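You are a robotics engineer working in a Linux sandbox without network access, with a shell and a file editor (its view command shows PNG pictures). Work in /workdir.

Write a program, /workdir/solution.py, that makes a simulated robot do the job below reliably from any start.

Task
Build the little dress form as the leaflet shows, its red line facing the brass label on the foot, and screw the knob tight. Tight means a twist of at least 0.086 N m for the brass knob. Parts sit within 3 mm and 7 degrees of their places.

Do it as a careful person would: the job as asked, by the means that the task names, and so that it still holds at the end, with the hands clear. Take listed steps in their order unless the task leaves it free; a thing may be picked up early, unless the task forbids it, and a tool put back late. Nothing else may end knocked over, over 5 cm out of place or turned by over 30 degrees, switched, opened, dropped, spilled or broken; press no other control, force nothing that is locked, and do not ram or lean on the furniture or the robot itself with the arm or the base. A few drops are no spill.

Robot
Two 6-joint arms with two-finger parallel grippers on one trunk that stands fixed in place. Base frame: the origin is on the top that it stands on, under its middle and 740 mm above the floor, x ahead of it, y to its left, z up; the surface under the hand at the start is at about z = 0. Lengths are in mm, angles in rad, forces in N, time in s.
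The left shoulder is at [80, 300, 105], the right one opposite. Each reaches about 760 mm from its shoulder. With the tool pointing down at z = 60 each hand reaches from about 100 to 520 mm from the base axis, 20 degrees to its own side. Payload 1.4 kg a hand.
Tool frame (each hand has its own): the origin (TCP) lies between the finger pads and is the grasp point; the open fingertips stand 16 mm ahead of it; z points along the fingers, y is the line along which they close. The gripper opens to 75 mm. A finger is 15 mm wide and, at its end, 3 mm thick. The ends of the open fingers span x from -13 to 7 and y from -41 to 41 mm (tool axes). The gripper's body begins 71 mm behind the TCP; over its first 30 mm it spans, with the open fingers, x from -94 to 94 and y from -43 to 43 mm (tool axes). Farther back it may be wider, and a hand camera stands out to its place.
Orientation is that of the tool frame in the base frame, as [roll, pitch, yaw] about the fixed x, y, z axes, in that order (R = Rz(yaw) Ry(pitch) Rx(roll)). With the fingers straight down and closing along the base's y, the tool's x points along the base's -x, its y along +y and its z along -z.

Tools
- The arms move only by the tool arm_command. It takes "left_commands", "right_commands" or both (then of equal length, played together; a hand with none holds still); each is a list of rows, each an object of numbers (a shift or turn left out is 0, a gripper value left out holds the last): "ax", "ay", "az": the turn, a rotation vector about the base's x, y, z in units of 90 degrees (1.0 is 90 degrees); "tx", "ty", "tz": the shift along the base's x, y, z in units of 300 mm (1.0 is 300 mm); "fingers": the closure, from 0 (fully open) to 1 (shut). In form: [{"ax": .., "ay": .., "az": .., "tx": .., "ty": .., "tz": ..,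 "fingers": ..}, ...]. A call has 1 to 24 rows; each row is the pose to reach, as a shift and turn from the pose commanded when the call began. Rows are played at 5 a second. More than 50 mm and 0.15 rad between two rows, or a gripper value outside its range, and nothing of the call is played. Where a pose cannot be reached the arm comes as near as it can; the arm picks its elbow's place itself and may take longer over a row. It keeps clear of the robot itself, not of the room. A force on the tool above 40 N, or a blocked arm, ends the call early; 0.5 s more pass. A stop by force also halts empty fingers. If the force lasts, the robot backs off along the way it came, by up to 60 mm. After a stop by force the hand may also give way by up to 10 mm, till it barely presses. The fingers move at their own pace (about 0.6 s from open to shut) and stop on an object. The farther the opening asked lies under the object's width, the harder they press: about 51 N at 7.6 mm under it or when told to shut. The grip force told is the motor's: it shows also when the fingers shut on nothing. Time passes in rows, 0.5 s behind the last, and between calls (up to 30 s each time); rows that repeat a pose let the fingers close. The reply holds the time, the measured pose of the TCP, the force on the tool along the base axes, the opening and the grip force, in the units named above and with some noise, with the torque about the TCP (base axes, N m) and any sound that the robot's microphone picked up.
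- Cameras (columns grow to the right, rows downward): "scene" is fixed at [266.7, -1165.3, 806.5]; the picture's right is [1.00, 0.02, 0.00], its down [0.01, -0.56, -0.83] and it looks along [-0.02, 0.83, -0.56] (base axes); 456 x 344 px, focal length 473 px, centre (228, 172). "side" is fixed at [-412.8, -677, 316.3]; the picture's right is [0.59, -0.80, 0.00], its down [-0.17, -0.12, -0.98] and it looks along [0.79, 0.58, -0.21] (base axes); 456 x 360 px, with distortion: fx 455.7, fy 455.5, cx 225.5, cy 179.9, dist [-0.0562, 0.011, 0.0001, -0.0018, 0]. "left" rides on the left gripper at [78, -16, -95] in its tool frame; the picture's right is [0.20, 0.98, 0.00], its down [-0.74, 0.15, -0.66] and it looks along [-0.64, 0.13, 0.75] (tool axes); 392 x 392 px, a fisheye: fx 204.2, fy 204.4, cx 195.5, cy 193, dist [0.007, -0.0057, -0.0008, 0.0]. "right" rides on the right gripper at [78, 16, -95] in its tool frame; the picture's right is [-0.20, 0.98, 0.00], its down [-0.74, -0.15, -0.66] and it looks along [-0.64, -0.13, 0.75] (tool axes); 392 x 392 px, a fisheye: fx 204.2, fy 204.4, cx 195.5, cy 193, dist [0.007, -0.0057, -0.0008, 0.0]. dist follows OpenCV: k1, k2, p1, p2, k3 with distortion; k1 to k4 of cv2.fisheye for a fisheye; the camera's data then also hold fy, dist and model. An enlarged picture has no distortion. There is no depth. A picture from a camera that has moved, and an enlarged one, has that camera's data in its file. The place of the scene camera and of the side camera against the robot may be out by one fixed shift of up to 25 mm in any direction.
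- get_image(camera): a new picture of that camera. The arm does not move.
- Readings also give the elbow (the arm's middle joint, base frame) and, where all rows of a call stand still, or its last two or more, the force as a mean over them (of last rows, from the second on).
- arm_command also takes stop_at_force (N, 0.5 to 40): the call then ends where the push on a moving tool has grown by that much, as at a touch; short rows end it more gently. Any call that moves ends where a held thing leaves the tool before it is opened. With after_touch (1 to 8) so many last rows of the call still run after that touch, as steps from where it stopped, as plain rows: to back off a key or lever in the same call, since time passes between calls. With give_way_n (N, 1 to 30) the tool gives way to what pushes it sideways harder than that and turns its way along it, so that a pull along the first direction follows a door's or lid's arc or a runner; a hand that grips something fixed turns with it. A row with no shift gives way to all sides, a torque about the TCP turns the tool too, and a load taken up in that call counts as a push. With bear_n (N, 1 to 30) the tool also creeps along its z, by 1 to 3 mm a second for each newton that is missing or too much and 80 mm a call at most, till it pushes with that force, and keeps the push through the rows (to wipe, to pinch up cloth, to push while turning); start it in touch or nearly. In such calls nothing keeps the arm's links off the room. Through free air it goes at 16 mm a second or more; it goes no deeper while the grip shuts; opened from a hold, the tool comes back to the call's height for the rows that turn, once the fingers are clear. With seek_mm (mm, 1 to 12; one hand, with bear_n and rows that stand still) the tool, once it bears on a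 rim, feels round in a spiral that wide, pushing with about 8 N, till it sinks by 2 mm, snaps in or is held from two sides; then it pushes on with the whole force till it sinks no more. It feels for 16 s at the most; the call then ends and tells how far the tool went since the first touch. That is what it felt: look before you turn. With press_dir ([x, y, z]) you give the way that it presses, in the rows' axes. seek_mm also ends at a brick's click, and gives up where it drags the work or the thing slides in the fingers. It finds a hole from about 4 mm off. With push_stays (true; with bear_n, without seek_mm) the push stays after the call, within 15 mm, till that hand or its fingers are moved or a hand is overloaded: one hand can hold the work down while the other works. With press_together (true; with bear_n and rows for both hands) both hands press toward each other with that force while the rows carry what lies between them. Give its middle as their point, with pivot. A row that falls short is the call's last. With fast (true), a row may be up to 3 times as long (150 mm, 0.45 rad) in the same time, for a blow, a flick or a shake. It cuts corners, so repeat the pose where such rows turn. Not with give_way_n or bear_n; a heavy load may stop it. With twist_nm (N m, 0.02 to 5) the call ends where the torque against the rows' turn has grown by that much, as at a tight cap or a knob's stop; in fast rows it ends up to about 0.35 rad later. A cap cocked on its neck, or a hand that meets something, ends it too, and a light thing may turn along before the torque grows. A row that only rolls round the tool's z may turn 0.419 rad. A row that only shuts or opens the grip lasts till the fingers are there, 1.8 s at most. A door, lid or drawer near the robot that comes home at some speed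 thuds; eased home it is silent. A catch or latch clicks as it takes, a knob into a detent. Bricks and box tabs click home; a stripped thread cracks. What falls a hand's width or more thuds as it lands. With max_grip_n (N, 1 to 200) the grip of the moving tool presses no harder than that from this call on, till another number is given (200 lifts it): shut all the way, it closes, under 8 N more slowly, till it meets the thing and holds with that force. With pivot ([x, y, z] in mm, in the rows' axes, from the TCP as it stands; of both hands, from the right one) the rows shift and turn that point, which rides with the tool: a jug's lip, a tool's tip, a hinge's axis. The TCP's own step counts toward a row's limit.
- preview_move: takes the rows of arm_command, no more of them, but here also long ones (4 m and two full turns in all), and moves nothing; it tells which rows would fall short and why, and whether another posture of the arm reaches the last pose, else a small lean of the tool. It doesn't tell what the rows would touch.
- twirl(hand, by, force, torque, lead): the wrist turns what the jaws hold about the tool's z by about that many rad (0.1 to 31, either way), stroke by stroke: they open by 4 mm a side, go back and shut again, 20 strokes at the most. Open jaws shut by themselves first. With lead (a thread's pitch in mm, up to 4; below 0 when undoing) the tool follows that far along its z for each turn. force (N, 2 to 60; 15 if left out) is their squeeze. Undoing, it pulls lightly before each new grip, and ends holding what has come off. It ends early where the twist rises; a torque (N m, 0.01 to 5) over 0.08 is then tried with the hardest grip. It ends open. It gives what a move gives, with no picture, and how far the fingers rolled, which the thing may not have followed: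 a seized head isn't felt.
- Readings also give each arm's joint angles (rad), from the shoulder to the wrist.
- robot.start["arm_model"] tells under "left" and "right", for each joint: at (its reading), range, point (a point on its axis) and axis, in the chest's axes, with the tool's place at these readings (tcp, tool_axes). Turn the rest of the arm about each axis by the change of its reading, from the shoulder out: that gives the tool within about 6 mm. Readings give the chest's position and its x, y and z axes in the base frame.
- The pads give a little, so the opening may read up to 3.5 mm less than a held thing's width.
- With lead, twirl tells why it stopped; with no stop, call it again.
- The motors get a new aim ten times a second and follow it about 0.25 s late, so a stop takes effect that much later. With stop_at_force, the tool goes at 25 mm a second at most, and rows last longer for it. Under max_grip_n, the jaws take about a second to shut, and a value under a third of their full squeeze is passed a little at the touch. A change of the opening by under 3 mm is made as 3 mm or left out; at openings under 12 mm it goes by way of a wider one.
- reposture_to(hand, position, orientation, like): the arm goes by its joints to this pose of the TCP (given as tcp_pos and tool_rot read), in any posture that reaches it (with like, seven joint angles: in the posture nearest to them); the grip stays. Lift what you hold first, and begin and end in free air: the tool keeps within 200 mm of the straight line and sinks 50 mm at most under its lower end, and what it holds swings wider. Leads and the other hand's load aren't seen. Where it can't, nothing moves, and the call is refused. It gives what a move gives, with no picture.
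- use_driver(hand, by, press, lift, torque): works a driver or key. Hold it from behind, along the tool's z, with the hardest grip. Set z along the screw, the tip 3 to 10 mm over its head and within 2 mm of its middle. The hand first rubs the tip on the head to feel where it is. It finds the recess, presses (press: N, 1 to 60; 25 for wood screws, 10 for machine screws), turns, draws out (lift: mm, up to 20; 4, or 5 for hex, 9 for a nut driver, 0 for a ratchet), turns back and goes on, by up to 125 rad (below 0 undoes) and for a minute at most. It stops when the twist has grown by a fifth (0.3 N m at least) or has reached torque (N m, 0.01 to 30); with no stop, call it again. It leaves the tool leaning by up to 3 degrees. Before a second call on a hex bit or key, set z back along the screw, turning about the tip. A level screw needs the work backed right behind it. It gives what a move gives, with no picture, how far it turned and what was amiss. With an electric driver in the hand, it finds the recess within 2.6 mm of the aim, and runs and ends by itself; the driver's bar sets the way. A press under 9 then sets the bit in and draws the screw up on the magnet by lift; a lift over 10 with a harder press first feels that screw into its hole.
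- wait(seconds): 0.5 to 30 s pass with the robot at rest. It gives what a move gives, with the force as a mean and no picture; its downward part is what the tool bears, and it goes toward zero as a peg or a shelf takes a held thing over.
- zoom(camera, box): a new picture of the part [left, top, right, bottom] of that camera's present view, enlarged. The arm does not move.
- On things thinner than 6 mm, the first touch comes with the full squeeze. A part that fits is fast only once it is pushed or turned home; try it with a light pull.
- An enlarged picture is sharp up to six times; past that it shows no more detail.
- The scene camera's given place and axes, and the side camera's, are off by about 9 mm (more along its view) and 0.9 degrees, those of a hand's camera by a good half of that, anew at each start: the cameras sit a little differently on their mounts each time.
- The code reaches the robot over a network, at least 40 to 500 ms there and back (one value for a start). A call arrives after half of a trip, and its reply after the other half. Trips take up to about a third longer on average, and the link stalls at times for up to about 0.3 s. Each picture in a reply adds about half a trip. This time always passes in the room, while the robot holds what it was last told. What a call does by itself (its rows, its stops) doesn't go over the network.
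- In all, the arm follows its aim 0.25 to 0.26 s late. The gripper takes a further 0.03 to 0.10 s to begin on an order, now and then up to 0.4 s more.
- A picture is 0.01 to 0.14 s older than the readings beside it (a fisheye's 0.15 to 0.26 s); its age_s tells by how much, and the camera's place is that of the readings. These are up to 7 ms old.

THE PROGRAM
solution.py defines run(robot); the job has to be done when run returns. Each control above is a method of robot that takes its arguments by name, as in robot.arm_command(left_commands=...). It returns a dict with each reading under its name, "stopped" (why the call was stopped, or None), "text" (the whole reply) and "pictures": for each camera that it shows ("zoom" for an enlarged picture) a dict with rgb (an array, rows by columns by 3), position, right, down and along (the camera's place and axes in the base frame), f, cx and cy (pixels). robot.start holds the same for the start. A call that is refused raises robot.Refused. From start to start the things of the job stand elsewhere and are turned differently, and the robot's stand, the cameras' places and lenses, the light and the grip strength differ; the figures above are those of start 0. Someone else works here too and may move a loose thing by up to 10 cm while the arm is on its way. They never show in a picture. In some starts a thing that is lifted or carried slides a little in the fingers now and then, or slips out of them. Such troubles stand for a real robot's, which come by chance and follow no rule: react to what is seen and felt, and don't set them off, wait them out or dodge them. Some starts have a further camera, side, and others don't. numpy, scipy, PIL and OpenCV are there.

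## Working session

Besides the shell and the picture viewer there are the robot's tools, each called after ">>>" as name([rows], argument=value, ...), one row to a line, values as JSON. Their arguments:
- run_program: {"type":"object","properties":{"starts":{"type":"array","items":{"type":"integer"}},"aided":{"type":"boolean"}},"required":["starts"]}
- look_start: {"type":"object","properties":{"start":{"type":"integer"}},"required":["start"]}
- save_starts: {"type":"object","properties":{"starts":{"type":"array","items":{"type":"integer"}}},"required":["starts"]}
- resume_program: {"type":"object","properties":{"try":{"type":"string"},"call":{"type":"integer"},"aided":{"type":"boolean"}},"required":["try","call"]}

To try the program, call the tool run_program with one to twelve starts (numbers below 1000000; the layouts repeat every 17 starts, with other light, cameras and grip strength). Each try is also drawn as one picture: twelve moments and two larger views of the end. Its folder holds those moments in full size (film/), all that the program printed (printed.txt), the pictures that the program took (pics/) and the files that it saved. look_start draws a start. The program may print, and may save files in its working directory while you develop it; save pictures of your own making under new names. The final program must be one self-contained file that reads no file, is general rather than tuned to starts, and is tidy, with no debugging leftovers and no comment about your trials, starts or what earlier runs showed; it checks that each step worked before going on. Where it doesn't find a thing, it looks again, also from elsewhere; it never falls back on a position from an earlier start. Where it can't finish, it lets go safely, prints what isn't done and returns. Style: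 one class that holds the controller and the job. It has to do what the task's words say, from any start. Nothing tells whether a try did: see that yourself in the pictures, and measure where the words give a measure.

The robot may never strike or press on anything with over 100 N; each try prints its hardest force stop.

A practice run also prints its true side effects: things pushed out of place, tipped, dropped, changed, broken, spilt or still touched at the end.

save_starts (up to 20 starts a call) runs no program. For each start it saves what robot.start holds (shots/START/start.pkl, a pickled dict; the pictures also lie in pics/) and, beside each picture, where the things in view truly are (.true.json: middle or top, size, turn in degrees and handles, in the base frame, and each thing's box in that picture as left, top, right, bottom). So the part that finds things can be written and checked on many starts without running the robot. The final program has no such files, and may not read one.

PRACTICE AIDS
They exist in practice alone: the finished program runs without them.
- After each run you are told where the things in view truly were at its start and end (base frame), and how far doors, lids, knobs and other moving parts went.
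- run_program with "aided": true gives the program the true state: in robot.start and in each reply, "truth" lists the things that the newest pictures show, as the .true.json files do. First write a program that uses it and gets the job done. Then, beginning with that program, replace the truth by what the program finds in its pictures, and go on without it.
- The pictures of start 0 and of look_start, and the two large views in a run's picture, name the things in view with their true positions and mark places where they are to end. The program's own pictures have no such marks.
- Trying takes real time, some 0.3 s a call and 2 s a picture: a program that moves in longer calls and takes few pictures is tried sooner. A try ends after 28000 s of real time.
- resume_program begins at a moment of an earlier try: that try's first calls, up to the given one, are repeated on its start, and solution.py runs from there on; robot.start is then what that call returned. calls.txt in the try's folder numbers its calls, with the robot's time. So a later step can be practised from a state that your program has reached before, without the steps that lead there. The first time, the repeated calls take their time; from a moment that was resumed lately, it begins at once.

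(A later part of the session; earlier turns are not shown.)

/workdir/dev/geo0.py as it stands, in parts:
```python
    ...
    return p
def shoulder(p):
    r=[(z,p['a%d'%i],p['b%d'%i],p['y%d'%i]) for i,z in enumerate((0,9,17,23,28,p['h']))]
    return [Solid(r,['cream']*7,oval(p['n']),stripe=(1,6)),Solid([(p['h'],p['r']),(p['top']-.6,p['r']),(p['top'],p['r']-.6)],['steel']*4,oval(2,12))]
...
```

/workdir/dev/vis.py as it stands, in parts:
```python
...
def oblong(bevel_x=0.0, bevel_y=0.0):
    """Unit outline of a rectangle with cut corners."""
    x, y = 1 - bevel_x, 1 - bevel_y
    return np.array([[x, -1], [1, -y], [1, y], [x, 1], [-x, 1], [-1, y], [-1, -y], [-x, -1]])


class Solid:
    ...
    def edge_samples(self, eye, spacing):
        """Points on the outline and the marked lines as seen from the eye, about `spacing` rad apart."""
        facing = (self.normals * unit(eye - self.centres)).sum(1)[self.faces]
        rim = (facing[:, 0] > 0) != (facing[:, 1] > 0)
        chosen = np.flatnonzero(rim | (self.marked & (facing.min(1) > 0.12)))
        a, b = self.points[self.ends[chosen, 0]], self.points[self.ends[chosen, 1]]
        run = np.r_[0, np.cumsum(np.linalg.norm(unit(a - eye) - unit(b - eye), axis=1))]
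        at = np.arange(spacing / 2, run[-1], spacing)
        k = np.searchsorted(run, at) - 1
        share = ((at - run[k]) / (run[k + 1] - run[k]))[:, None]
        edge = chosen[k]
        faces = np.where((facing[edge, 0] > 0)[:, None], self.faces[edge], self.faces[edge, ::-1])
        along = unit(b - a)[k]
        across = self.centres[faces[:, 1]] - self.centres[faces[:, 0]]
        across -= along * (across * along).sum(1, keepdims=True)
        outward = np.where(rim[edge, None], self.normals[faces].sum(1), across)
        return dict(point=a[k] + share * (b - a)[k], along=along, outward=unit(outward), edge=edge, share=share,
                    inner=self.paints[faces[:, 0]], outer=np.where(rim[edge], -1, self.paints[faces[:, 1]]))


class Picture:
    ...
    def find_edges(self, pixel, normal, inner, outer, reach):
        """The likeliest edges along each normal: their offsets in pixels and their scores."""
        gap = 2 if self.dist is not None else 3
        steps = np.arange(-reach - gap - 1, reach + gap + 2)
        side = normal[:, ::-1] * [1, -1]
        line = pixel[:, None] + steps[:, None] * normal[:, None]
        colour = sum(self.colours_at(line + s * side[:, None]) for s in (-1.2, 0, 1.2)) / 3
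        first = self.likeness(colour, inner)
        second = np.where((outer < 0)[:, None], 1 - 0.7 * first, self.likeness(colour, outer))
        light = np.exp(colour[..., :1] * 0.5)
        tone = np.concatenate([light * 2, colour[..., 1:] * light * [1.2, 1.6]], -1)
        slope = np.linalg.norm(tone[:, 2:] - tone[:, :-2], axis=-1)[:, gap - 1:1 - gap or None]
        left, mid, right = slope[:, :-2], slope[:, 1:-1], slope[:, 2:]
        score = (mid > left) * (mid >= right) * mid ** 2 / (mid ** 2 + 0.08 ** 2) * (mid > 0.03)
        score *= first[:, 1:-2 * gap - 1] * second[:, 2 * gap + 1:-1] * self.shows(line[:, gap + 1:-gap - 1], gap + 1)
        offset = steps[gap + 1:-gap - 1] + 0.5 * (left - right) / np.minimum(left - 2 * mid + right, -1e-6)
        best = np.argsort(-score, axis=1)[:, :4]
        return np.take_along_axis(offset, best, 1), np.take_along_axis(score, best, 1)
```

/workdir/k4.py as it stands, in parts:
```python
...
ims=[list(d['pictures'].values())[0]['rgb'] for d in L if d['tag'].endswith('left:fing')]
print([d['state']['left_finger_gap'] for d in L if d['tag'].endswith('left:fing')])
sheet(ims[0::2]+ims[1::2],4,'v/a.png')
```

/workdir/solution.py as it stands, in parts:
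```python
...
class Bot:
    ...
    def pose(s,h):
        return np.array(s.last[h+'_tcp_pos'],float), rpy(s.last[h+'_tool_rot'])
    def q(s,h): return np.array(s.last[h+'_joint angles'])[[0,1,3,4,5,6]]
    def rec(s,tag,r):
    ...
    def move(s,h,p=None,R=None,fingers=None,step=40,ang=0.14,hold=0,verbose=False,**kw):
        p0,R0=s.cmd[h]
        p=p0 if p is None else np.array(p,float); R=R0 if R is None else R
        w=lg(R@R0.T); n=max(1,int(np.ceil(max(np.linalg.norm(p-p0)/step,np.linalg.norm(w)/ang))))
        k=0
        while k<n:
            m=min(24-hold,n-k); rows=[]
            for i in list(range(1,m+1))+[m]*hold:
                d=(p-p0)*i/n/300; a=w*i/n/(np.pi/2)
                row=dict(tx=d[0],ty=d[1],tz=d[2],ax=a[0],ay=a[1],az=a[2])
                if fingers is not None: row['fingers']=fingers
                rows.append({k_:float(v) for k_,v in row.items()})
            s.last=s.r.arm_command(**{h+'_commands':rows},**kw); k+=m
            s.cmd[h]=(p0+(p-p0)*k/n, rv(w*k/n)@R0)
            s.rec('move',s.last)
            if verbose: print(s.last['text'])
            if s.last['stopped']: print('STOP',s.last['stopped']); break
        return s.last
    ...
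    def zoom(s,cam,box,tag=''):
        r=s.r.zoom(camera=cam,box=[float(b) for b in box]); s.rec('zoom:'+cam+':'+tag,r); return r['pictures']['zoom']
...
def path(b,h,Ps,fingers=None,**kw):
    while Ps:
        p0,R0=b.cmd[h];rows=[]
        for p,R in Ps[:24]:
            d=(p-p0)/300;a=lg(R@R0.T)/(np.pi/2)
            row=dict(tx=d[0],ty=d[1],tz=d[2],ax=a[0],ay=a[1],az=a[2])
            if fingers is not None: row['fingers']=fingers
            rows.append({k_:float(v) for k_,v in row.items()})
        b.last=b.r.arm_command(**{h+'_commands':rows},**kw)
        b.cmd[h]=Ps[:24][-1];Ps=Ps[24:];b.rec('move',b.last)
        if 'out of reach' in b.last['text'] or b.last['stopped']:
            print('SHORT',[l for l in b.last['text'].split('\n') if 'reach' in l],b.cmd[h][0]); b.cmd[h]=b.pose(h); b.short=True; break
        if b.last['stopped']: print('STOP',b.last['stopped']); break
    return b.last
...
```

View /workdir/v/a.png

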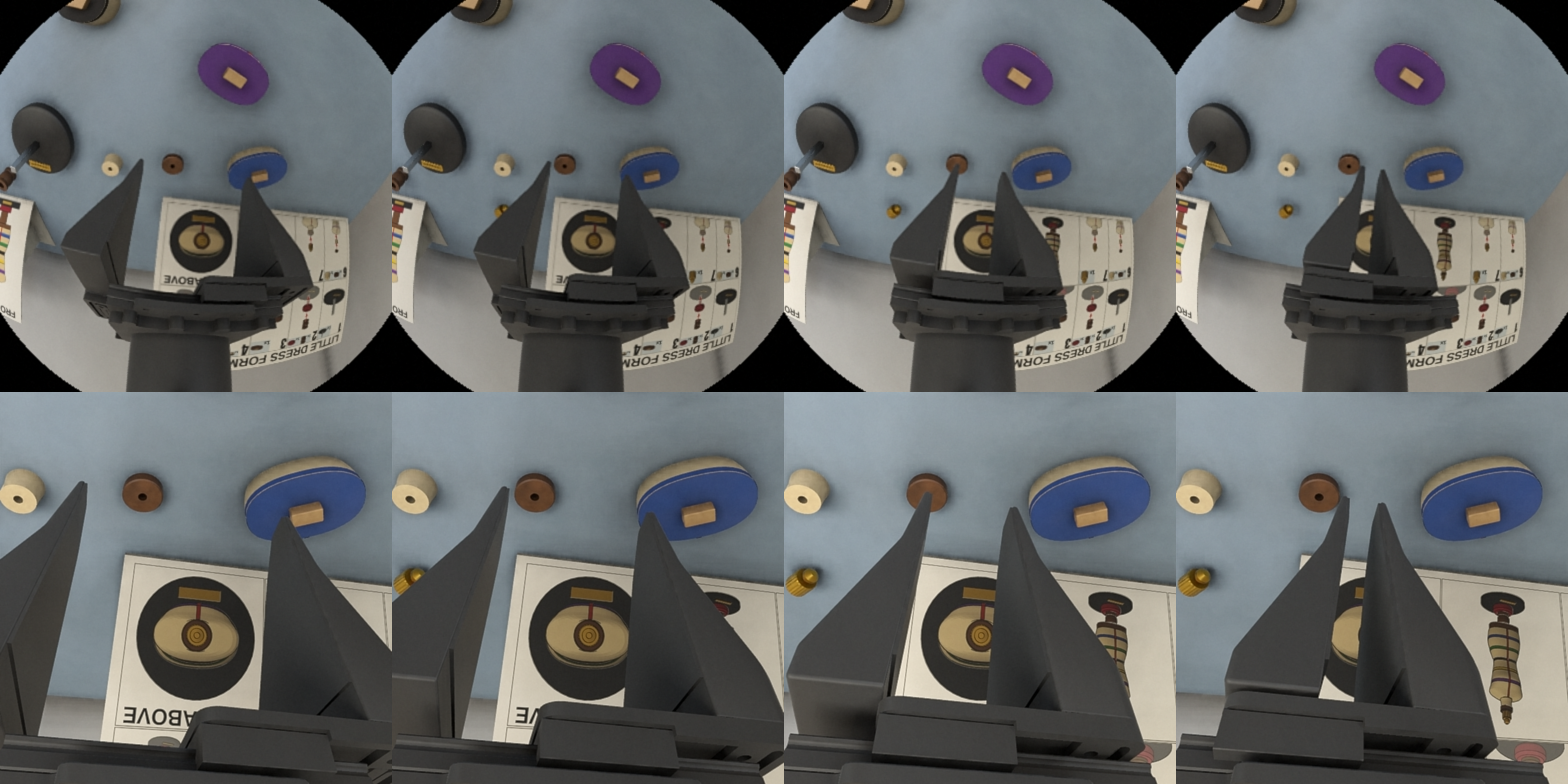

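```bash
cd /workdir && cat > src/a_head.py <<'E'
"""Builds the little dress form on its iron foot and screws the brass knob tight.

The hand cameras match shape models of the parts to their pictures.  One Kalman filter holds the
poses of all parts together with the errors of both arms, so every look also calibrates the arm.
Lengths are in mm, angles in rad, and poses are 4 x 4 matrices.  A part's own frame has its origin
in the middle of its underside, z up, x along its length, and its front toward -y.
"""
from types import SimpleNamespace as Record

import cv2
import numpy as np
from scipy.spatial import ConvexHull
from scipy.spatial.transform import Rotation

DEG = np.pi / 180

# ---------------------------------------------------------------- the robot

SIDES = {'left': 1, 'right': -1}
JOINT_ZERO = np.array([0, 0, 90, 90, 90, 0]) * DEG
JOINT_LOW = np.array([-2.583, -1.536, 0.035, -1.536, 0.035, -2.059])
JOINT_HIGH = np.array([3.019, 2.059, 3.054, 1.536, 3.107, 2.059])
JOINT_POINTS = np.array([[60, 300, 64], [80, 300, 105], [80, 300, 369], [325, 300, 429], [325, 300, 355],
                         [325, 300, 319.7]])
JOINT_AXES = np.array([[0, 0, -1], [0, 1, 0], [0, 1, 0], [0, 1, 0], [1, 0, 0], [0, 0, 1]])
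TOOL_POINT = np.array([281, 300, 188.7])
JOINT_LAG = np.array([7.5, 18, 11, 10, 9.5, 9.5]) * 1e-3  # how far friction keeps a joint behind its aim
JOINT_PLAY = np.array([3, 0.5, 0, 0, 1, 1]) * 1e-3  # how far a link stays behind its motor
CAMERA_MOUNT = {'left': (78, -16, -94.8, -0.5997, -0.4879, 1.3036),
                'right': (78, 16, -94.8, -0.5154, -0.6325, 1.6898)}
FISHEYE_RIM = 222
OPEN_GAP = 75.0

# What is estimated of each arm: where it lies in the filter's state, its expected value and its spread.
OFFSETS, STAND, SAG, MOUNT, WOBBLE = slice(0, 6), slice(6, 12), slice(12, 15), slice(15, 21), slice(21, 27)
ARM_MEAN = np.r_[0, 0.008, [0] * 8, -0.019, 0, 1.7e-5, 2.3e-5, 4.5e-5, [0] * 12]
ARM_SPREAD = np.r_[0.008, 0.008, 0.01, 0.055, 0.04, 0.04, 25, 12, 12, 0.003, 0.005, 0.001, [1.5e-5] * 3,
                   3, 3.5, 6, [0.006] * 3, [0.55] * 3, [0.002] * 3]

# ---------------------------------------------------------------- the parts

# Colours as (brightness, red - blue, green - others) in log units against the table's colour:
# the mean, then the lower triangle of the root of the covariance.
PAINTS = {
    'table': (0.15, 0.01, 0.00, 0.204, 0.002, 0.052, 0.000, 0.000, 0.025),
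    'cream': (-0.02, 0.45, 0.05, 0.310, 0.010, 0.071, 0.003, 0.005, 0.027),
    'wood': (-0.14, 0.70, 0.05, 0.333, -0.004, 0.085, 0.007, 0.015, 0.034),
    'brown': (-0.64, 0.55, -0.04, 0.350, 0.034, 0.163, 0.005, 0.005, 0.028),
    'yellow': (0.01, 1.12, 0.31, 0.269, -0.142, 0.254, -0.068, 0.105, 0.036),
    'green': (-0.32, 0.10, 0.38, 0.269, 0.043, 0.079, -0.085, -0.067, 0.072),
    'blue': (-0.34, -0.46, -0.11, 0.255, 0.114, 0.164, 0.001, 0.004, 0.027),
    'purple': (-0.27, -0.02, -0.38, 0.265, 0.046, 0.076, 0.065, 0.061, 0.072),
    'red': (-0.75, 1.07, -0.38, 0.313, -0.051, 0.202, 0.036, -0.097, 0.066),
    'black': (-0.69, 0.22, -0.01, 0.441, 0.025, 0.074, 0.005, 0.004, 0.028),
    'brass': (-0.55, 1.09, 0.26, 0.301, -0.060, 0.304, -0.029, 0.083, 0.051),
    'steel': (-0.32, 0.17, 0.00, 0.532, 0.000, 0.111, 0.001, 0.001, 0.027),
    'label': (-0.06, 1.18, 0.28, 0.202, -0.032, 0.119, -0.009, 0.037, 0.031),
    'hole': (-1.43, 0.84, -0.09, 0.548, -0.085, 0.187, 0.026, 0.007, 0.174),
    'felt': (-0.43, 0.59, -0.25, 0.418, -0.029, 0.194, 0.039, -0.104, 0.043),
    'iron': (-0.66, 0.14, -0.01, 0.273, 0.033, 0.101, 0.000, 0.000, 0.026),
}
PAINT = {name: number for number, name in enumerate(PAINTS)}
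PAINT_MEAN = np.array([p[:3] for p in PAINTS.values()], np.float32)
PAINT_WHITEN = np.linalg.inv([[[p[3], 0, 0], [p[4], p[5], 0], p[6:]] for p in PAINTS.values()]).astype(np.float32)
OPPONENT = np.array([[1 / 3, 1 / 3, 1 / 3], [1, 0, -1], [-0.5, 1, -0.5]], np.float32)

# Outlines at several heights: (z, half length, half depth, y of the middle), or (z, radius).
SECTIONS = {
    'seat': ('blue', [(0, 40.1, 27.1, 1), (10, 41.95, 28.65, 1.5), (20.1, 42.75, 29.2, 1.9), (26, 42.85, 29.3, 1.95)]),
    'hip': ('green', [(0, 42.7, 29.15, 2), (11, 41.5, 28.6, 1.75), (22.1, 38.85, 27.2, 1.25), (28, 37.3, 26.3, 1)]),
    'waist': ('black', [(0, 37.15, 26.1, 1), (10, 33.7, 24.25, 0.55), (20.1, 30.5, 22.2, 0.2), (26, 29.7, 21.7, 0)]),
    'midriff': ('yellow', [(0, 29.4, 21.45, 0), (10, 30.2, 22.25, -0.4), (20.1, 32.1, 24.05, -0.7), (26, 33, 25.1, -1)]),
    'bust': ('purple', [(0, 33.15, 25.05, -1), (12, 35.6, 28.25, -2.45), (24.1, 38, 29.1, -2.8), (30, 38.75, 27.85, -2)]),
}
SHOULDER = [(0, 38.6, 27.6, -2), (9, 41.4, 25.35, -0.25), (17, 43.2, 22.35, 0.9), (23, 39, 19.7, 0.8),
            (28, 28.7, 17.2, 0.5), (31, 17.1, 15.8, 0)]
ORDER = ['foot', 'ring', 'sleeve', 'plate', 'seat', 'hip', 'waist', 'midriff', 'bust', 'shoulder', 'neck', 'disc',
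         'knob']
HEIGHT = dict(zip(ORDER, [20, 18, 36, 13, 26, 28, 26, 26, 30, 31, 18, 10, 28]))

E
cat > src/b_math.py <<'E'

# ---------------------------------------------------------------- poses and kinematics

def unit(v):
    return v / (np.linalg.norm(v, axis=-1, keepdims=True) + 1e-12)


def skew(v):
    return np.cross(np.eye(3), v[..., None, :])


def pose(step):
    """The pose for (..., 6) values: a shift and a rotation vector."""
    step = np.asarray(step, float)
    angle = np.linalg.norm(step[..., 3:], axis=-1)[..., None, None]
    k = skew(unit(step[..., 3:]))
    result = np.zeros(step.shape[:-1] + (4, 4))
    result[..., :3, :3] = np.eye(3) + np.sin(angle) * k + (1 - np.cos(angle)) * k @ k
    result[..., :3, 3] = step[..., :3]
    result[..., 3, 3] = 1
    return result


def step_of(frame):
    """The reverse of pose()."""
    turn = Rotation.from_matrix(frame[..., :3, :3].reshape(-1, 3, 3)).as_rotvec()
    return np.concatenate([frame[..., :3, 3], turn.reshape(frame.shape[:-2] + (3,))], -1)


def at(x=0.0, y=0.0, z=0.0, roll=0.0, pitch=0.0, yaw=0.0):
    """A pose from a shift and a rotation vector, whose parts may be arrays."""
    return pose(np.stack(np.broadcast_arrays(x, y, z, roll, pitch, yaw), -1))


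inverse = np.linalg.inv


def carry(frame, points):
    return points @ np.swapaxes(frame[..., :3, :3], -1, -2) + frame[..., None, :3, 3]


def adjoint(frame):
    rot = frame[:3, :3]
    return np.block([[rot, skew(frame[:3, 3]) @ rot], [np.zeros((3, 3)), rot]])


def yaw_of(frame):
    return np.arctan2(frame[..., 1, 0], frame[..., 0, 0])


def tilt_of(frame):
    return np.arccos(np.clip(frame[..., 2, 2], -1, 1))


def wrapped(angle):
    return (angle + np.pi) % (2 * np.pi) - np.pi


def pointing(yaw, tilt):
    """The tool with its jaws level, pointing down and tilted toward the direction yaw."""
    return at(yaw=yaw) @ at(pitch=np.pi - tilt)


def link_frames(hand, angles):
    """How each of the six links is moved from its zero posture, and lastly the tool's pose."""
    side = SIDES[hand]
    points, axes = JOINT_POINTS * [1, side, 1], JOINT_AXES * [side, 1, side]
    turns = (angles - JOINT_ZERO)[..., None] * axes
    frames = pose(np.concatenate([points + 0 * turns, turns], -1)) @ at(*-points.T)
    for i in range(1, 6):
        frames[..., i, :, :] = frames[..., i - 1, :, :] @ frames[..., i, :, :]
    return np.concatenate([frames, frames[..., 5:, :, :] @ at(*TOOL_POINT * [1, side, 1], pitch=np.pi)], -3)


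def tool_at(hand, angles):
    return link_frames(hand, angles)[..., 6, :, :]


def angles_for(hand, tool):
    """Joint angles for tool poses; nan where the arm is too short."""
    side = SIDES[hand]
    rot = tool[..., :3, :3] * [-1, 1, -1]
    wrist = tool[..., :3, 3] + rot @ [44, 0, 166.3] - [60, 300 * side, 105]
    bearing = np.arctan2(wrist[..., 1], wrist[..., 0])
    rot = at(yaw=-bearing)[..., :3, :3] @ rot
    pitch = np.arctan2(rot[..., 0, 2], rot[..., 2, 2])
    out = np.hypot(wrist[..., 0], wrist[..., 1]) - 20 + 74 * np.sin(pitch)
    up = wrist[..., 2] + 74 * np.cos(pitch)
    upper, fore = 264, np.hypot(245, 60)
    cosine = (out ** 2 + up ** 2 - upper ** 2 - fore ** 2) / (2 * upper * fore)
    bend = np.arccos(np.where(abs(cosine) < 1, cosine, np.nan))
    shoulder = np.arctan2(out, up) - np.arctan2(fore * np.sin(bend), upper + fore * np.cos(bend))
    elbow = bend + np.arctan2(60, 245)
    return np.stack([-side * bearing, shoulder, elbow, pitch + np.pi - shoulder - elbow,
                     np.pi / 2 - side * np.arcsin(np.clip(rot[..., 1, 2], -1, 1)),
                     side * np.arctan2(rot[..., 1, 0], rot[..., 1, 1])], -1)


def room_in_joints(angles):
    return np.nan_to_num(np.minimum(angles - JOINT_LOW, JOINT_HIGH - angles).min(-1), nan=-9)


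def bent_by(errors, angles):
    """What offsets and gravity add to the joint angles."""
    pitch = np.cumsum(angles[..., 1:4], -1)
    reach = np.stack([264 * np.sin(pitch[..., 0]), 252 * np.sin(pitch[..., 1] - 0.24), 130 * np.sin(pitch[..., 2])], -1)
    sag = errors[..., SAG] * np.cumsum(reach[..., ::-1], -1)[..., ::-1]
    return errors[..., OFFSETS] + sag @ np.eye(6)[1:4]


def stand_of(hand, errors):
    foot = at(*JOINT_POINTS[0] * [1, SIDES[hand], 1])
    return foot @ pose(errors[..., STAND]) @ inverse(foot)


def true_tool(hand, angles, errors):
    return stand_of(hand, errors) @ tool_at(hand, angles + bent_by(errors, angles)) @ pose(errors[..., WOBBLE])


def true_mount(hand, errors):
    return pose(CAMERA_MOUNT[hand]) @ pose(errors[..., MOUNT])

E
cat > src/c_shape.py <<'E'

# ---------------------------------------------------------------- shape models

def oval(power=2.0, count=40):
    """Unit outline of a superellipse; its last and first points lie either side of the front."""
    t = (np.arange(count) + 0.5) * 2 * np.pi / count - np.pi / 2
    c = np.c_[np.cos(t), np.sin(t)]
    return c / ((np.abs(c) ** power).sum(1) ** (1 / power))[:, None]


def oblong(bevel_x=1e-3, bevel_y=1e-3):
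    """Unit outline of a rectangle with cut corners."""
    x, y = 1 - bevel_x, 1 - bevel_y
    return np.array([[x, -1], [1, -y], [1, y], [x, 1], [-x, 1], [-1, y], [-1, -y], [-x, -1]])


def loft(rings, paints, outline, creases=(), stripe=None):
    """A nearly convex solid through the rings, with one paint for each band from bottom to top."""
    rings = np.array([list(r) + [r[1], 0, 0][len(r) - 2:] for r in rings], float)
    ends = rings[[0, -1]] * [1, 1e-3, 1e-3, 1, 1]
    z, a, b, y, x = np.vstack([ends[0], rings, ends[1]]).T[:, :, None]
    grid = np.stack([x + a * outline[:, 0], y + b * outline[:, 1], z + 0 * outline[:, 0]], -1)
    rows, count = grid.shape[:2]
    paints = [paints] * (rows - 1) if isinstance(paints, str) else paints
    paint = np.repeat([[PAINT[p]] for p in paints], count, axis=1)
    if stripe:
        grid[1:stripe + 1, [0, -1], 0] = 2, -2
        paint[1:stripe, -1] = PAINT['red']
    after = np.roll(grid, -1, 1)
    normals = np.cross(after[:-1] - grid[1:], after[1:] - grid[:-1]).reshape(-1, 3)
    index = np.arange(rows * count).reshape(rows, count)
    around = np.stack([index[1:-1], np.roll(index, -1, 1)[1:-1], index[:-2], index[1:-1]], -1).reshape(-1, 4)
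    upward = np.stack([index[:-1], index[1:], np.roll(index, 1, 1)[:-1], index[:-1]], -1).reshape(-1, 4)
    edges = np.vstack([around, upward])
    points, paint = grid.reshape(-1, 3), paint.ravel()
    marked = paint[edges[:, 2]] != paint[edges[:, 3]]
    marked[:len(around)] |= np.isin(around[:, 0] // count - 1, creases)
    planes = ConvexHull(points).equations
    middle = (points.min(0) + points.max(0)) / 2
    return Record(points=points, normals=unit(normals), areas=np.linalg.norm(normals, axis=1) / 2, paints=paint,
                  centres=((grid[:-1] + grid[1:] + after[:-1] + after[1:]) / 4).reshape(-1, 3),
                  ends=edges[:, :2], faces=edges[:, 2:], marked=marked, middle=middle,
                  planes=planes[np.unique(np.round(planes * [12, 12, 12, 1]), axis=0, return_index=True)[1]],
                  radius=np.linalg.norm(points - middle, axis=1).max())


def part_shapes():
    """The solids that make up each part."""
    def tenon(z):
        return loft([(z, 10.95, 5.95), (z + 8.5, 10.95, 5.95), (z + 9.05, 10.35, 5.35)], 'wood', oblong(0.06, 0.1))

    def bored(hole, rings, paint, crease=True):
        return loft([(0, hole)] + rings + [(rings[-1][0], hole)], ['hole'] + [paint] * (len(rings) + 1) + ['hole'],
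                    oval(2, 32), [len(rings)] if crease else [])

    shapes = {name: [loft(rings, ['cream'] * 3 + [paint] * 2, oval(2.39), stripe=4), tenon(rings[-1][0])]
              for name, (paint, rings) in SECTIONS.items()}
    shapes['foot'] = [loft([(0.3, 59.7), (15.5, 59.7), (16.4, 58.7), (19.5, 54.3)], 'iron', oval(2, 64)),
                      loft([(19.5, 4.82), (82.4, 4.82), (83, 4.2)], 'steel', oblong(0.1, 0.1)),
                      loft([(20.5, 22.4, 5.83, -41.65), (20.6, 22.4, 5.83, -41.65)], 'label', oblong())]
    shapes['ring'] = [bored(7.3, [(0, 24), (3.8, 26.85), (12.4, 27), (18, 23.1)], 'felt')]
    shapes['sleeve'] = [loft([(0, 15.95), (4.9, 15.95), (8, 13.55)], 'brown', oval(2, 32)),
                        loft([(8, 13.55), (14, 15.9), (19, 16), (24, 15.4), (28, 13.55)], 'brown', oval(2, 32)),
                        loft([(28, 13.55), (30.9, 15.95), (36, 16), (36, 7.35)], ['brown'] * 4 + ['hole'],
                             oval(2, 32), [2])]
    shapes['plate'] = [loft([(0, 39.95, 26.95), (13, 39.95, 26.95)], 'brown', oval(2.39), [1]), tenon(13)]
    shapes['shoulder'] = [loft(SHOULDER, 'cream', oval(2.38), stripe=6),
                          loft([(31, 2.76), (69.9, 2.76), (70.5, 2.16)], 'steel', oval(2, 12))]
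    shapes['neck'] = [bored(3.3, [(0, 14.85), (6, 13.8), (12, 13.2), (18, 13.1)], 'cream')]
    shapes['disc'] = [bored(3.25, [(0, 15.15), (8.5, 15.5), (9.9, 14.4)], 'brown', False)]
    shapes['knob'] = [loft([(0, 3.15), (0, 10.8), (15.5, 10.8), (16.8, 9.5)], ['hole'] + ['brass'] * 4, oval(2, 24)),
                      loft([(16.8, 2.9), (20.3, 7.1), (23, 7.2), (28, 2)], 'brass', oval(2, 16))]
    return shapes


def hides(solid, eye, points, grow=-0.35):
    """Which of the points lie behind the solid, seen from the eye (all in its own frame)."""
    ray = points - eye
    t = np.clip(ray @ (solid.middle - eye) / (ray * ray).sum(1), 0, 1)
    near = np.linalg.norm(eye + t[:, None] * ray - solid.middle, axis=1) < solid.radius + max(grow, 0)
    hidden = np.zeros(len(points), bool)
    if near.any():
        slope = ray[near] @ solid.planes[:, :3].T
        cut = (grow - solid.planes[:, 3] - solid.planes[:, :3] @ eye) / np.where(slope == 0, 1e-9, slope)
        hidden[near] = np.where(slope < 0, cut, 0).max(1) < np.where(slope >= 0, cut, 1).min(1).clip(max=1)
    return hidden


def edge_samples(solid, eye, spacing):
    """Points on the outline and the marked lines as seen from the eye, about `spacing` rad apart."""
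    facing = (solid.normals * unit(eye - solid.centres)).sum(1)[solid.faces]
    rim = (facing[:, 0] > 0) != (facing[:, 1] > 0)
    chosen = np.flatnonzero(rim | (solid.marked & (facing.min(1) > 0.12)))
    a, b = solid.points[solid.ends[chosen, 0]], solid.points[solid.ends[chosen, 1]]
    run = np.r_[0, np.cumsum(np.linalg.norm(unit(a - eye) - unit(b - eye), axis=1))]
    stops = np.arange(spacing / 2, run[-1], spacing)
    k = np.searchsorted(run, stops) - 1
    share = ((stops - run[k]) / (run[k + 1] - run[k]))[:, None]
    edge = chosen[k]
    faces = np.where((facing[edge, 0] > 0)[:, None], solid.faces[edge], solid.faces[edge, ::-1])
    along = unit(b - a)[k]
    across = solid.centres[faces[:, 1]] - solid.centres[faces[:, 0]]
    across -= along * (across * along).sum(1, keepdims=True)
    return dict(point=a[k] + share * (b - a)[k], along=along,
                outward=unit(np.where(rim[edge, None], solid.normals[faces].sum(1), across)),
                inner=solid.paints[faces[:, 0]], outer=np.where(rim[edge], -1, solid.paints[faces[:, 1]]))


# ---------------------------------------------------------------- pictures

def log_colour(rgb):
    return np.log(cv2.GaussianBlur(rgb.astype(np.float32), (0, 0), 0.6) + 8) @ OPPONENT.T


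def as_picture(data, table):
    """A hand camera's picture with its lens, and its colours against the table's."""
    return Record(rgb=data['rgb'], colour=(log_colour(data['rgb']) - table).astype(np.float32),
                  focal=np.array([data['f'], data.get('fy', data['f'])]),
                  centre=np.array([data['cx'], data['cy']]) - 0.5, size=np.array(data['rgb'].shape[1::-1]),
                  lens=[*data['dist'][::-1], 1] if data.get('model') == 'fisheye' else None)


def project(picture, points):
    """Pixels of points given in the camera's frame."""
    if picture.lens is None:
        return points[..., :2] / np.maximum(points[..., 2:], 1) * picture.focal + picture.centre
    r = np.linalg.norm(points[..., :2], axis=-1, keepdims=True) + 1e-9
    t = np.arctan2(r, points[..., 2:])
    return points[..., :2] * t * np.polyval(picture.lens, t * t) / r * picture.focal + picture.centre


def rays(picture, pixels):
    xy = (pixels - picture.centre) / picture.focal
    if picture.lens is None:
        return unit(np.c_[xy, np.ones(len(xy))])
    r = t = np.linalg.norm(xy, axis=1) + 1e-9
    for _ in range(4):
        t = r / np.polyval(picture.lens, t * t)
    return np.c_[xy * (np.sin(t) / r)[:, None], np.cos(t)]


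def shows(picture, pixels, border=3):
    inside = ((pixels > border) & (pixels < picture.size - 1 - border)).all(-1)
    if picture.lens is not None:
        inside &= np.linalg.norm(pixels - picture.centre, axis=-1) < FISHEYE_RIM - border
    return inside


def sample(image, pixels):
    flat = pixels.reshape(len(pixels), -1, 2).astype(np.float32)
    found = cv2.remap(image, flat, None, cv2.INTER_LINEAR, borderMode=cv2.BORDER_REPLICATE)
    return found.reshape(pixels.shape[:-1] + image.shape[2:])


def misfit(colour, paint):
    """Squared distance of (n, m, 3) colours from one paint, or from n paints."""
    d = (colour - PAINT_MEAN[paint][..., None, :]) @ np.swapaxes(PAINT_WHITEN[paint], -1, -2)
    return (d * d).sum(-1)


def likeness(colour, paint):
    return 1 / (1 + (misfit(colour, paint) / 9) ** 3)


def find_edges(picture, edges, reach):
    """The likeliest edges along each normal: their offsets in pixels and their scores."""
    gap = 3 if picture.lens is None else 2
    steps = np.arange(-reach - gap - 1, reach + gap + 2)
    side = edges.normal[:, None, ::-1] * [1, -1]
    line = edges.pixel[:, None] + steps[:, None] * edges.normal[:, None]
    colour = sum(sample(picture.colour, line + s * side) for s in (-1.2, 0, 1.2)) / 3
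    first = likeness(colour, edges.inner)
    second = np.where((edges.outer < 0)[:, None], 1 - 0.7 * first, likeness(colour, edges.outer))
    light = np.exp(colour[..., :1] * 0.5)
    tone = np.concatenate([light * 2, colour[..., 1:] * light * [1.2, 1.6]], -1)
    slope = np.linalg.norm(tone[:, 2:] - tone[:, :-2], axis=-1)[:, gap - 1:1 - gap]
    left, mid, right = slope[:, :-2], slope[:, 1:-1], slope[:, 2:]
    score = (mid > left) * (mid >= right) * mid ** 2 / (mid ** 2 + 0.08 ** 2) * (mid > 0.03)
    score *= first[:, 1:-2 * gap - 1] * second[:, 2 * gap + 1:-1] * shows(picture, line[:, gap + 1:-gap - 1], gap + 1)
    offset = steps[gap + 1:-gap - 1] + 0.5 * (left - right) / np.minimum(left - 2 * mid + right, -1e-6)
    best = np.argsort(-score, axis=1)[:, :4]
    return np.take_along_axis(offset, best, 1), np.take_along_axis(score, best, 1)

E
cat > t1.py <<'E'
src=''.join(open('src/'+f).read() for f in ('a_head.py','b_math.py','c_shape.py'));exec(src)
G={};exec(open('dev/lib0.py').read(),G)
rng=np.random.default_rng(0)
for h in SIDES:
    q=rng.uniform([-1,-.3,.5,-1,.5,-1.5],[1,1,2,1,2.5,1.5],(5,6));T=tool_at(h,q)
    for k in range(5):
        p,R=G['fk'](h,q[k]);print(abs(T[k,:3,3]-p).max(),abs(T[k,:3,:3]-R).max(),abs(angles_for(h,T)[k]-q[k]).max())
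print(abs(pointing(.3,.5)[:3,:3]-G['toolR'](.3/DEG,.5/DEG)).max())
import time;t=time.time();S=part_shapes();print(time.time()-t)
t=time.time();[tool_at(h,q[0]) for _ in range(100)];print((time.time()-t)/100)
q=rng.uniform(0,1,(2000,6));t=time.time();tool_at(h,q);print(time.time()-t)
E
python3 t1.py
```

```text
2.9899638320785016e-10 2.6833119060043487e-12 6.283185307181377
5.093170329928398e-10 2.1347090761736354e-12 2.3376856006507296e-12
2.5295321393059567e-10 3.2089886303765525e-12 3.3573144264664734e-12
3.9551650843350217e-10 2.3955282202337003e-12 2.4836799283889377e-12
4.965841071680188e-10 1.4848122731336844e-12 2.7628455079309333e-12
7.140670277294703e-10 2.84700041319752e-12 1.9205748102990583e-12
8.665779205330182e-10 2.614686245294706e-12 2.3475665855698935e-12
6.453433343267534e-10 2.4444890556196697e-12 1.780797731498751e-12
8.078018254309427e-10 2.4759083672165616e-12 1.965094753586527e-12
1.1679048839141615e-09 3.1917246623436313e-12 3.3776315078171137e-12
1.4215295607300504e-12
0.017433881759643555
0.00015223264694213867
0.005721092224121094
```

```bash
cd /workdir && sed -i 's/elbow, pitch + np.pi - shoulder - elbow,/elbow, wrapped(pitch + np.pi - shoulder - elbow),/' src/b_math.py && cat > src/d_core.py <<'E'

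def finger_shape():
    """The finger on the tool's +y side, with its pad at y = 0."""
    return loft([(z, a, b, b, x) for z, a, b, x in FINGER], 'black', oblong())


class DressForm:
    """Holds the robot's controller and does the job with it."""

    def __init__(self, robot):
        self.robot = robot
        self.reading = robot.start
        self.shapes = part_shapes()
        self.finger = finger_shape()
        self.random = np.random.default_rng(0)
        self.poses = {}  # in the base frame, or in the tool's frame while held
        self.holder = {}
        self.slots = {name: slice(54 + 6 * i, 60 + 6 * i) for i, name in enumerate(ORDER)}
        self.cov = np.zeros((54 + 6 * len(ORDER),) * 2)
        self.arms = {}
        for i, hand in enumerate(SIDES):
            angles = self.read_angles(hand)
            self.arms[hand] = Record(errors=ARM_MEAN.copy(), slot=slice(27 * i, 27 * i + 27), angles=angles,
                                     goal=angles, aim=angles, heading=np.ones(6), table=None,
                                     lag=np.array([-JOINT_LAG, JOINT_LAG]))
            self.cov[self.arms[hand].slot, self.arms[hand].slot] = np.diag(ARM_SPREAD ** 2)
            # The readings are zeroed in the home posture: there the fingertips are where they are read.
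            tool, jacobian = self.tool(hand)
            miss = (tool_at(hand, angles) - tool)[:3, 3] @ tool[:3, :3]
            self.update(jacobian[:3], np.eye(3), miss)

    # ------------------------------------------------------------ the belief

    def tool(self, hand, camera=False):
        """Where a tool (or its camera) truly is, and how that depends on the filter's state."""
        arm = self.arms[hand]
        nudges = ARM_SPREAD * 1e-3
        errors = arm.errors + np.vstack([0 * nudges, np.diag(nudges)])
        frames = true_tool(hand, arm.angles - JOINT_PLAY * arm.heading, errors)
        if camera:
            frames = frames @ true_mount(hand, errors)
        jacobian = np.zeros((6, len(self.cov)))
        jacobian[:, arm.slot] = step_of(inverse(frames[0]) @ frames[1:]).T / nudges
        return frames[0], jacobian

    def part(self, name):
        """Where a part is in the base frame, and how that depends on the filter's state."""
        own = np.eye(len(self.cov))[self.slots[name]]
        if name not in self.holder:
            return self.poses[name], own
        tool, jacobian = self.tool(self.holder[name])
        return tool @ self.poses[name], own + adjoint(inverse(self.poses[name])) @ jacobian

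    def update(self, jacobian, information, pull):
        """A Kalman step for a measurement in information form."""
        cross = self.cov @ jacobian.T
        gain = cross @ inverse(np.eye(len(pull)) + information @ jacobian @ cross)
        change = gain @ pull
        self.cov -= gain @ information @ cross.T
        self.cov = (self.cov + self.cov.T) / 2
        for arm in self.arms.values():
            arm.errors += change[arm.slot]
        for name in self.poses:
            self.poses[name] = self.poses[name] @ pose(change[self.slots[name]])

    def believe(self, name, frame, spread, jacobian=None):
        """Sets a part's pose anew; with a jacobian it shares the errors of what it was derived from."""
        slot = self.slots[name]
        jacobian = np.zeros((6, len(self.cov))) if jacobian is None else jacobian
        rows = jacobian @ self.cov
        self.cov[slot], self.cov[:, slot] = rows, rows.T
        self.cov[slot, slot] = rows @ jacobian.T + np.diag(np.square(spread))
        self.poses[name] = frame

    def doubt(self, name, spread):
        self.cov[self.slots[name], self.slots[name]] += np.diag(np.square(spread))

    def angles_to(self, hand, tool):
        """The readings at which the tool truly has these poses."""
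        errors = self.arms[hand].errors
        angles = angles_for(hand, inverse(stand_of(hand, errors)) @ tool @ inverse(pose(errors[WOBBLE])))
        return angles - bent_by(errors, angles - bent_by(errors, angles))

    # ------------------------------------------------------------ moving

    def read_angles(self, hand):
        tool = at(*self.reading[hand + '_tcp_pos'])
        tool[:3, :3] = Rotation.from_euler('xyz', self.reading[hand + '_tool_rot']).as_matrix()
        joints = np.array(self.reading[hand + '_joint angles'])[[0, 1, 3, 4, 5, 6]]
        return joints + np.nan_to_num(angles_for(hand, tool) - joints).clip(-0.005, 0.005) / 2

    def gap(self, hand):
        return self.reading[hand + '_finger_gap']

    def take_reading(self, reply):
        self.reading = reply
        for hand, arm in self.arms.items():
            angles = self.read_angles(hand)
            moved = np.abs(angles - arm.angles).max()
            arm.angles = angles
            if moved > 0:
                keep = 0.8 * np.exp(-moved / 0.3)
                index = np.arange(len(self.cov))[arm.slot][WOBBLE]
                arm.errors[WOBBLE] *= keep
                self.cov[index] *= keep
                self.cov[:, index] *= keep
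                self.cov[index, index] += (1 - keep ** 2) * ARM_SPREAD[WOBBLE] ** 2

    def send(self, hand, aims, fingers=None, **options):
        """Plays joint aims as rows, one each; returns whether they all were reached."""
        arm = self.arms[hand]
        for first in range(0, len(aims), 24):
            start, frames = tool_at(hand, arm.aim), tool_at(hand, np.array(aims[first:first + 24]))
            steps = np.c_[(frames - start)[:, :3, 3] / 300, step_of(frames @ inverse(start))[:, 3:] / (90 * DEG)]
            rows = [dict(zip(('tx', 'ty', 'tz', 'ax', 'ay', 'az'), step.tolist())) for step in steps]
            if fingers is not None:
                for row in rows:
                    row['fingers'] = float(fingers)
            self.take_reading(self.robot.arm_command(**{hand + '_commands': rows}, **options))
            arm.aim = aims[first + len(rows) - 1]
            if self.reading['stopped'] or 'out of reach' in self.reading['text']:
                self.regain(hand)
                return False
        return True

    def regain(self, hand):
        """Makes the arm's command known again, as it is lost when a call ends early."""
        arm = self.arms[hand]
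        arm.aim = arm.goal = arm.angles.clip(JOINT_LOW + 0.01, JOINT_HIGH - 0.01)
        tool = tool_at(hand, arm.aim)
        try:
            self.take_reading(self.robot.reposture_to(
                hand=hand, position=tool[:3, 3].tolist(), like=np.insert(arm.aim, 2, 0).tolist(),
                orientation=Rotation.from_matrix(tool[:3, :3]).as_euler('xyz').tolist()))
        except self.robot.Refused:
            pass

    def follow(self, hand, path, pace=40.0, rest=1, learn=True, **options):
        """Moves through joint angles at `pace` mm a row, aiming ahead of each joint by its friction."""
        arm = self.arms[hand]
        begin, aims = arm.goal, [arm.aim]
        for goal in self.between(hand, [arm.goal, *path], pace)[1:]:
            arm.heading = np.where((arm.goal - goal) * arm.heading > 0.0015, -arm.heading, arm.heading)
            arm.goal = np.where((goal - arm.goal) * arm.heading > 0, goal, arm.goal)
            aim = arm.goal + np.where(arm.heading > 0, arm.lag[1], arm.lag[0])
            aims.append(aim.clip(JOINT_LOW + 0.005, JOINT_HIGH - 0.005))
        aims = self.between(hand, aims, 47)[1:]
        if not self.send(hand, aims + aims[-1:] * rest, **options):
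            return False
        if learn:
            miss = (arm.goal - arm.angles).clip(-0.01, 0.01) * (np.abs(arm.goal - begin) > 0.004)
            arm.lag[(arm.heading > 0).astype(int), range(6)] += 0.6 * miss
        return True

    @staticmethod
    def between(hand, path, pace):
        """The path with enough joint angles put in for steps of at most `pace` mm."""
        dense = [path[0]]
        for a, b in zip(path, path[1:]):
            frames = tool_at(hand, np.linspace(a, b, 9))
            steps = step_of(inverse(frames[:-1]) @ frames[1:])
            length = 8 * np.linalg.norm(steps.reshape(-1, 2, 3) * [[1], [330]], axis=2).max()
            dense += list(np.linspace(a, b, int(length / pace) + 2)[1:])
        return dense

    def line_to(self, hand, tool):
        """Joint angles along the straight way from where the tool is meant to be to that pose."""
        start = true_tool(hand, self.arms[hand].goal, self.arms[hand].errors)
        step = step_of(inverse(start) @ tool)
        count = int(max(np.linalg.norm(step[:3]) / 15, np.linalg.norm(step[3:]) / 0.08)) + 1
        return self.angles_to(hand, start @ pose(np.linspace(0 * step, step, count + 1)[1:]))

    def set_jaws(self, hand, gap, force=200):
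        rows = 3 if force > 100 else 7
        return self.send(hand, [self.arms[hand].aim] * rows, np.clip(1 - gap / OPEN_GAP, 0, 1), max_grip_n=force)

    # ------------------------------------------------------------ looking

    def picture(self, hand, points=None):
        """A picture from a hand's camera: all of its view, or enlarged around points in the base frame."""
        arm = self.arms[hand]
        if points is None:
            data = self.robot.get_image(camera=hand)['pictures'][hand]
        else:
            pixels = project(arm.lens, carry(inverse(self.tool(hand, True)[0]), points))
            low, high = pixels.min(0).clip(0, arm.lens.size), pixels.max(0).clip(0, arm.lens.size)
            half = np.clip((high - low).max() / 2 + 5, 33, 130)
            middle = ((low + high) / 2).clip(half, arm.lens.size - half)
            data = self.robot.zoom(camera=hand, box=[*(middle - half).tolist(), *(middle + half).tolist()])
            data = data['pictures']['zoom']
        return as_picture(data, arm.table)

    def blockers(self, hand, skip=None):
        """The solids that may hide things from a camera, each with its pose in the camera's frame."""
        back = inverse(self.tool(hand, True)[0])
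        jaws = back @ self.tool(hand)[0]
        found = [(self.finger, jaws @ at(y=s * self.gap(hand) / 2) @ np.diag([1, s, 1, 1]), 1.5) for s in (1, -1)]
        for name in self.poses:
            if name != skip:
                frame = back @ self.part(name)[0]
                found += [(solid, frame, 0.3) for solid in self.shapes[name]]
        return [(solid, inverse(frame), grow) for solid, frame, grow in found]

    @staticmethod
    def unblocked(points, blockers):
        free = points[:, 2] > 15
        for solid, back, grow in blockers:
            free &= ~hides(solid, back[:3, 3], carry(back, points), grow)
        return free

    def edges(self, name, frame, picture, blockers, count):
        """About `count` samples of a part's visible edges, for its pose in the camera's frame."""
        eye, solids = inverse(frame)[:3, 3], self.shapes[name]
        size = max(solid.radius for solid in solids) / np.linalg.norm(eye)
        spacing = max(9 * size / count, 1.5 / picture.focal[0])
        found = []
        for solid in solids:
            samples = edge_samples(solid, eye, spacing)
            free = np.ones(len(samples['point']), bool)
            for other in solids:
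                if other is not solid:
                    free &= ~hides(other, eye, samples['point'])
            found.append({key: value[free] for key, value in samples.items()})
        found = {key: np.concatenate([f[key] for f in found]) for key in found[0]}
        seen = carry(frame, found['point'])
        free = self.unblocked(seen, blockers) & shows(picture, project(picture, seen), 5)
        if free.sum() < 12:
            return None
        edges = Record(**{key: value[free] for key, value in found.items()}, share=free.mean())
        edges.pixel = project(picture, seen[free])
        slopes = np.stack([project(picture, seen[free] + 0.01 * axis) - edges.pixel for axis in frame[:3, :3].T], -1)
        normal = unit((slopes @ edges.along[..., None])[..., 0])[:, ::-1] * [1, -1]
        gradient = (normal[:, None] @ slopes)[:, 0] * 100
        sign = np.where((gradient * edges.outward).sum(1) < 0, -1, 1)[:, None]
        edges.normal = normal * sign
        edges.jacobian = np.c_[gradient, np.cross(edges.point, gradient)] * sign
        return edges

    def search(self, name, frame, cov, picture, blockers, tries=600):
        """The likeliest change of a part's pose by its colours alone, with its score from 0 to 1."""
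        edges = self.edges(name, frame, picture, blockers, 70)
        if edges is None:
            return np.zeros(6), 0.0
        size = np.ptp(edges.pixel, axis=0).max()
        values, vectors = np.linalg.eigh(cov)
        root = vectors * np.sqrt(values.clip(0))
        mean, scatter = np.zeros(6), 1.3 * np.eye(6)
        for width in (0.09, 0.05, 0.03):
            draws = mean + self.random.normal(size=(tries, 6)) @ scatter
            draws[0] = mean
            pixels = project(picture, carry(frame @ pose(draws @ root.T), edges.point)).swapaxes(0, 1)
            step = max(1.3, width * size) * edges.normal[:, None]
            inside, outside = sample(picture.colour, pixels - step), sample(picture.colour, pixels + step)
            beyond = np.where((edges.outer < 0)[:, None], 1 - likeness(outside, edges.inner),
                              likeness(outside, edges.outer))
            scores = (likeness(inside, edges.inner) * (0.3 + 0.7 * beyond)).mean(0)
            best = np.argsort(0.002 * (draws ** 2).sum(1) - scores)[:max(8, tries // 30)]
            mean = draws[best[0]]
            scatter = np.linalg.cholesky(np.cov(draws[best].T) * 0.7 + 1e-6 * np.eye(6)).T
        return root @ mean, scores[best[0]]

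    def match(self, name, frame, cov, picture, blockers, change):
        """Fits a part's edges to a picture, starting from a change of its pose."""
        scale = 1.0 if picture.lens is None else 0.6
        for reach, blur in ((9, 3.5), (5, 1.8), (4, 1.1)):
            edges = self.edges(name, frame @ pose(change), picture, blockers, 260)
            if edges is None:
                return None
            offsets, scores = find_edges(picture, edges, max(3, int(reach * scale)))
            blur, start, rows = max(0.8, blur * scale), change, np.arange(len(offsets))
            for _ in range(4):
                moved = edges.jacobian @ (change - start)
                weights = scores * np.exp(-0.5 * ((offsets - moved[:, None]) / blur) ** 2)
                best = weights.argmax(1)
                trust = weights[rows, best] / (weights.sum(1) + 0.08)
                weighted = edges.jacobian.T * trust / (2 * blur ** 2)
                information = weighted @ edges.jacobian
                pull = weighted @ (offsets[rows, best] + edges.jacobian @ start)
                change = cov @ np.linalg.solve(np.eye(6) + information @ cov, pull)
        return Record(change=change, information=information, pull=pull, edges=edges, trust=trust,
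                      quality=(trust > 0.4).mean(), share=edges.share)

    def in_view(self, name, hand):
        """A part's pose in a camera's frame, and how that depends on the filter's state."""
        (camera, of_camera), (part, of_part) = self.tool(hand, True), self.part(name)
        frame = inverse(camera) @ part
        return frame, of_part - adjoint(inverse(frame)) @ of_camera

    def measure(self, name, hand, picture, least=0.55):
        """Measures a part in a picture.  True if it is there, False if not, None if it is out of sight."""
        frame, jacobian = self.in_view(name, hand)
        cov, blockers = jacobian @ self.cov @ jacobian.T, self.blockers(hand, name)
        edges = self.edges(name, frame, picture, blockers, 70)
        if edges is None or edges.share < 0.25:
            return None
        unsure = np.sqrt(np.median(((edges.jacobian @ cov) * edges.jacobian).sum(1)))
        starts = [np.zeros(6)] + ([self.search(name, frame, cov, picture, blockers)[0]] if unsure > 1.2 else [])
        fits = [fit for start in starts if (fit := self.match(name, frame, cov, picture, blockers, start))]
        self.fit = fit = max(fits, key=lambda f: f.quality, default=None)
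        if fit is None or fit.quality < least:
            return False
        soften = inverse(np.eye(6) + fit.information * SHAPE_SPREAD ** 2)
        self.update(jacobian, soften @ fit.information, soften @ fit.pull)
        return True
E
cat >> src/a_head.py <<'E'
SHAPE_SPREAD = np.array([0.04, 0.04, 0.04, 0.002, 0.002, 0.002])  # what the models' own errors add to a fit
FINGER = [(-68, 14, 14, -25), (-20, 9, 6, -10), (16, 7, 1.5, -3)]  # z, half width, half thickness, x of the middle
E
cat > dev/tools.py <<'E'

import pickle
np.set_printoptions(precision=2, suppress=True, linewidth=200)
LONG={'iron foot':'foot','felt ring':'ring','turned sleeve':'sleeve','oval plate':'plate','neck disc':'disc','brass knob':'knob'}
def short(n): return LONG.get(n,n.split()[0])
def truth_pose(t):
    T=at(*t['centre'],yaw=t['yaw']*DEG)
    if t['name']=='brass knob': return T@at(yaw=-90*DEG)@at(roll=90*DEG)@at(z=-14)
    T[2,3]=0;return T
def save(name,rgb): cv2.imwrite(name+'.png',rgb[...,::-1])
def drawn(pic,fits,scale=2):
    im=cv2.resize(pic.rgb,None,fx=scale,fy=scale,interpolation=cv2.INTER_CUBIC)
    for f in fits:
        if f is None: continue
        for u,w in zip(f.edges.pixel,f.trust):
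            cv2.circle(im,tuple(np.round(((u+.5)*scale-.5)*16).astype(int).tolist()),14,(0,255,0) if w>.4 else (255,0,255),-1,cv2.LINE_AA,4)
    return im
def aided_init(s):
    for t in s.robot.start['truth']:
        n=short(t['name'])
        if n in ORDER: s.believe(n,truth_pose(t),[1.5,1.5,.05,.001,.001,.02] if n!='knob' else [1.5,.05,1.5,.001,.1,.001])
    for h,arm in s.arms.items():
        d=s.robot.start['pictures'][h];arm.table=np.median(log_colour(d['rgb'])[30:150,60:330].reshape(-1,3),0);arm.lens=as_picture(d,arm.table)
def look_all(s,h,tag=None):
    pic=s.picture(h);F=[];out=[]
    for n in sorted(s.poses,key=lambda n:np.linalg.norm(s.in_view(n,h)[0][:3,3])/max(x.radius for x in s.shapes[n])):
        s.fit=None;r=s.measure(n,h,pic)
        if r is not None: F.append(s.fit);out.append('%s%s %.2f'%('' if r else '!',n,s.fit.quality if s.fit else -1))
    if tag: save(tag,drawn(pic,F));print(tag,' '.join(out))
    return pic
def goto(s,h,T,**k):
    q=s.angles_to(h,T)
    if room_in_joints(q)<.02: print('unreachable',h,T[:3,3],q);return False
    return s.follow(h,[q],**k)
def line(s,h,T,**k):
    q=s.line_to(h,T)
    if room_in_joints(q).min()<.02: print('unreachable line',h,T[:3,3],q[-1]);return False
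    return s.follow(h,q,**k)
E
cat > dev/x1.py <<'E'
def run(robot):
    s=DressForm(robot);aided_init(s)
    for h in SIDES:
        s.regain(h);print(s.reading['text'][:300]);g=SIDES[h]
        look_all(s,h,h+'0')
        for i,(p,yaw,tilt) in enumerate([((330,300,230),0,25),((350,150,220),-50,30),((350,380,220),40,30),((300,120,200),-20,15),((380,280,200),-80,35),((300,330,250),0,30)]):
            goto(s,h,at(p[0],p[1]*g,p[2])@pointing(yaw*DEG*g,tilt*DEG));a=s.arms[h];print((a.angles-a.goal)*1000)
            look_all(s,h,h+str(i+1))
        print(s.arms[h].errors*1000,s.arms[h].lag*1000)
    # the right camera looks at the left hand
    log=[]
    goto(s,'right',at(330,-130,230)@pointing(90*DEG,45*DEG))
    for i,(p,yaw,tilt,roll) in enumerate([((380,60,230),0,45,0),((380,60,200),0,20,0),((350,30,200),-90,30,0),((350,30,200),-45,30,0),((350,30,230),-80,80,0),((380,60,230),0,90,0),((380,60,200),0,45,-90),((380,60,200),0,45,90)]):
        if not goto(s,'left',at(*p)@pointing(yaw*DEG,tilt*DEG)@at(yaw=roll*DEG)): continue
        T=s.tool('left')[0]
        for pic in (s.picture('right'),s.picture('right',carry(T,np.array([[0,50,20],[0,-50,20],[100,0,-110],[-80,0,-110.]])))):
            log.append((pic,inverse(s.tool('right',True)[0]),T,s.arms['left'].angles,s.arms['left'].errors.copy()))
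    pickle.dump(log,open('hand.pkl','wb'))
E
cat > mk <<'E'
#!/bin/bash
cat src/[a-z]_*.py "$@" > solution.py
E
chmod +x mk; ./mk dev/tools.py dev/x1.py; python3 -c "import solution"
```

```text
(no output)
```

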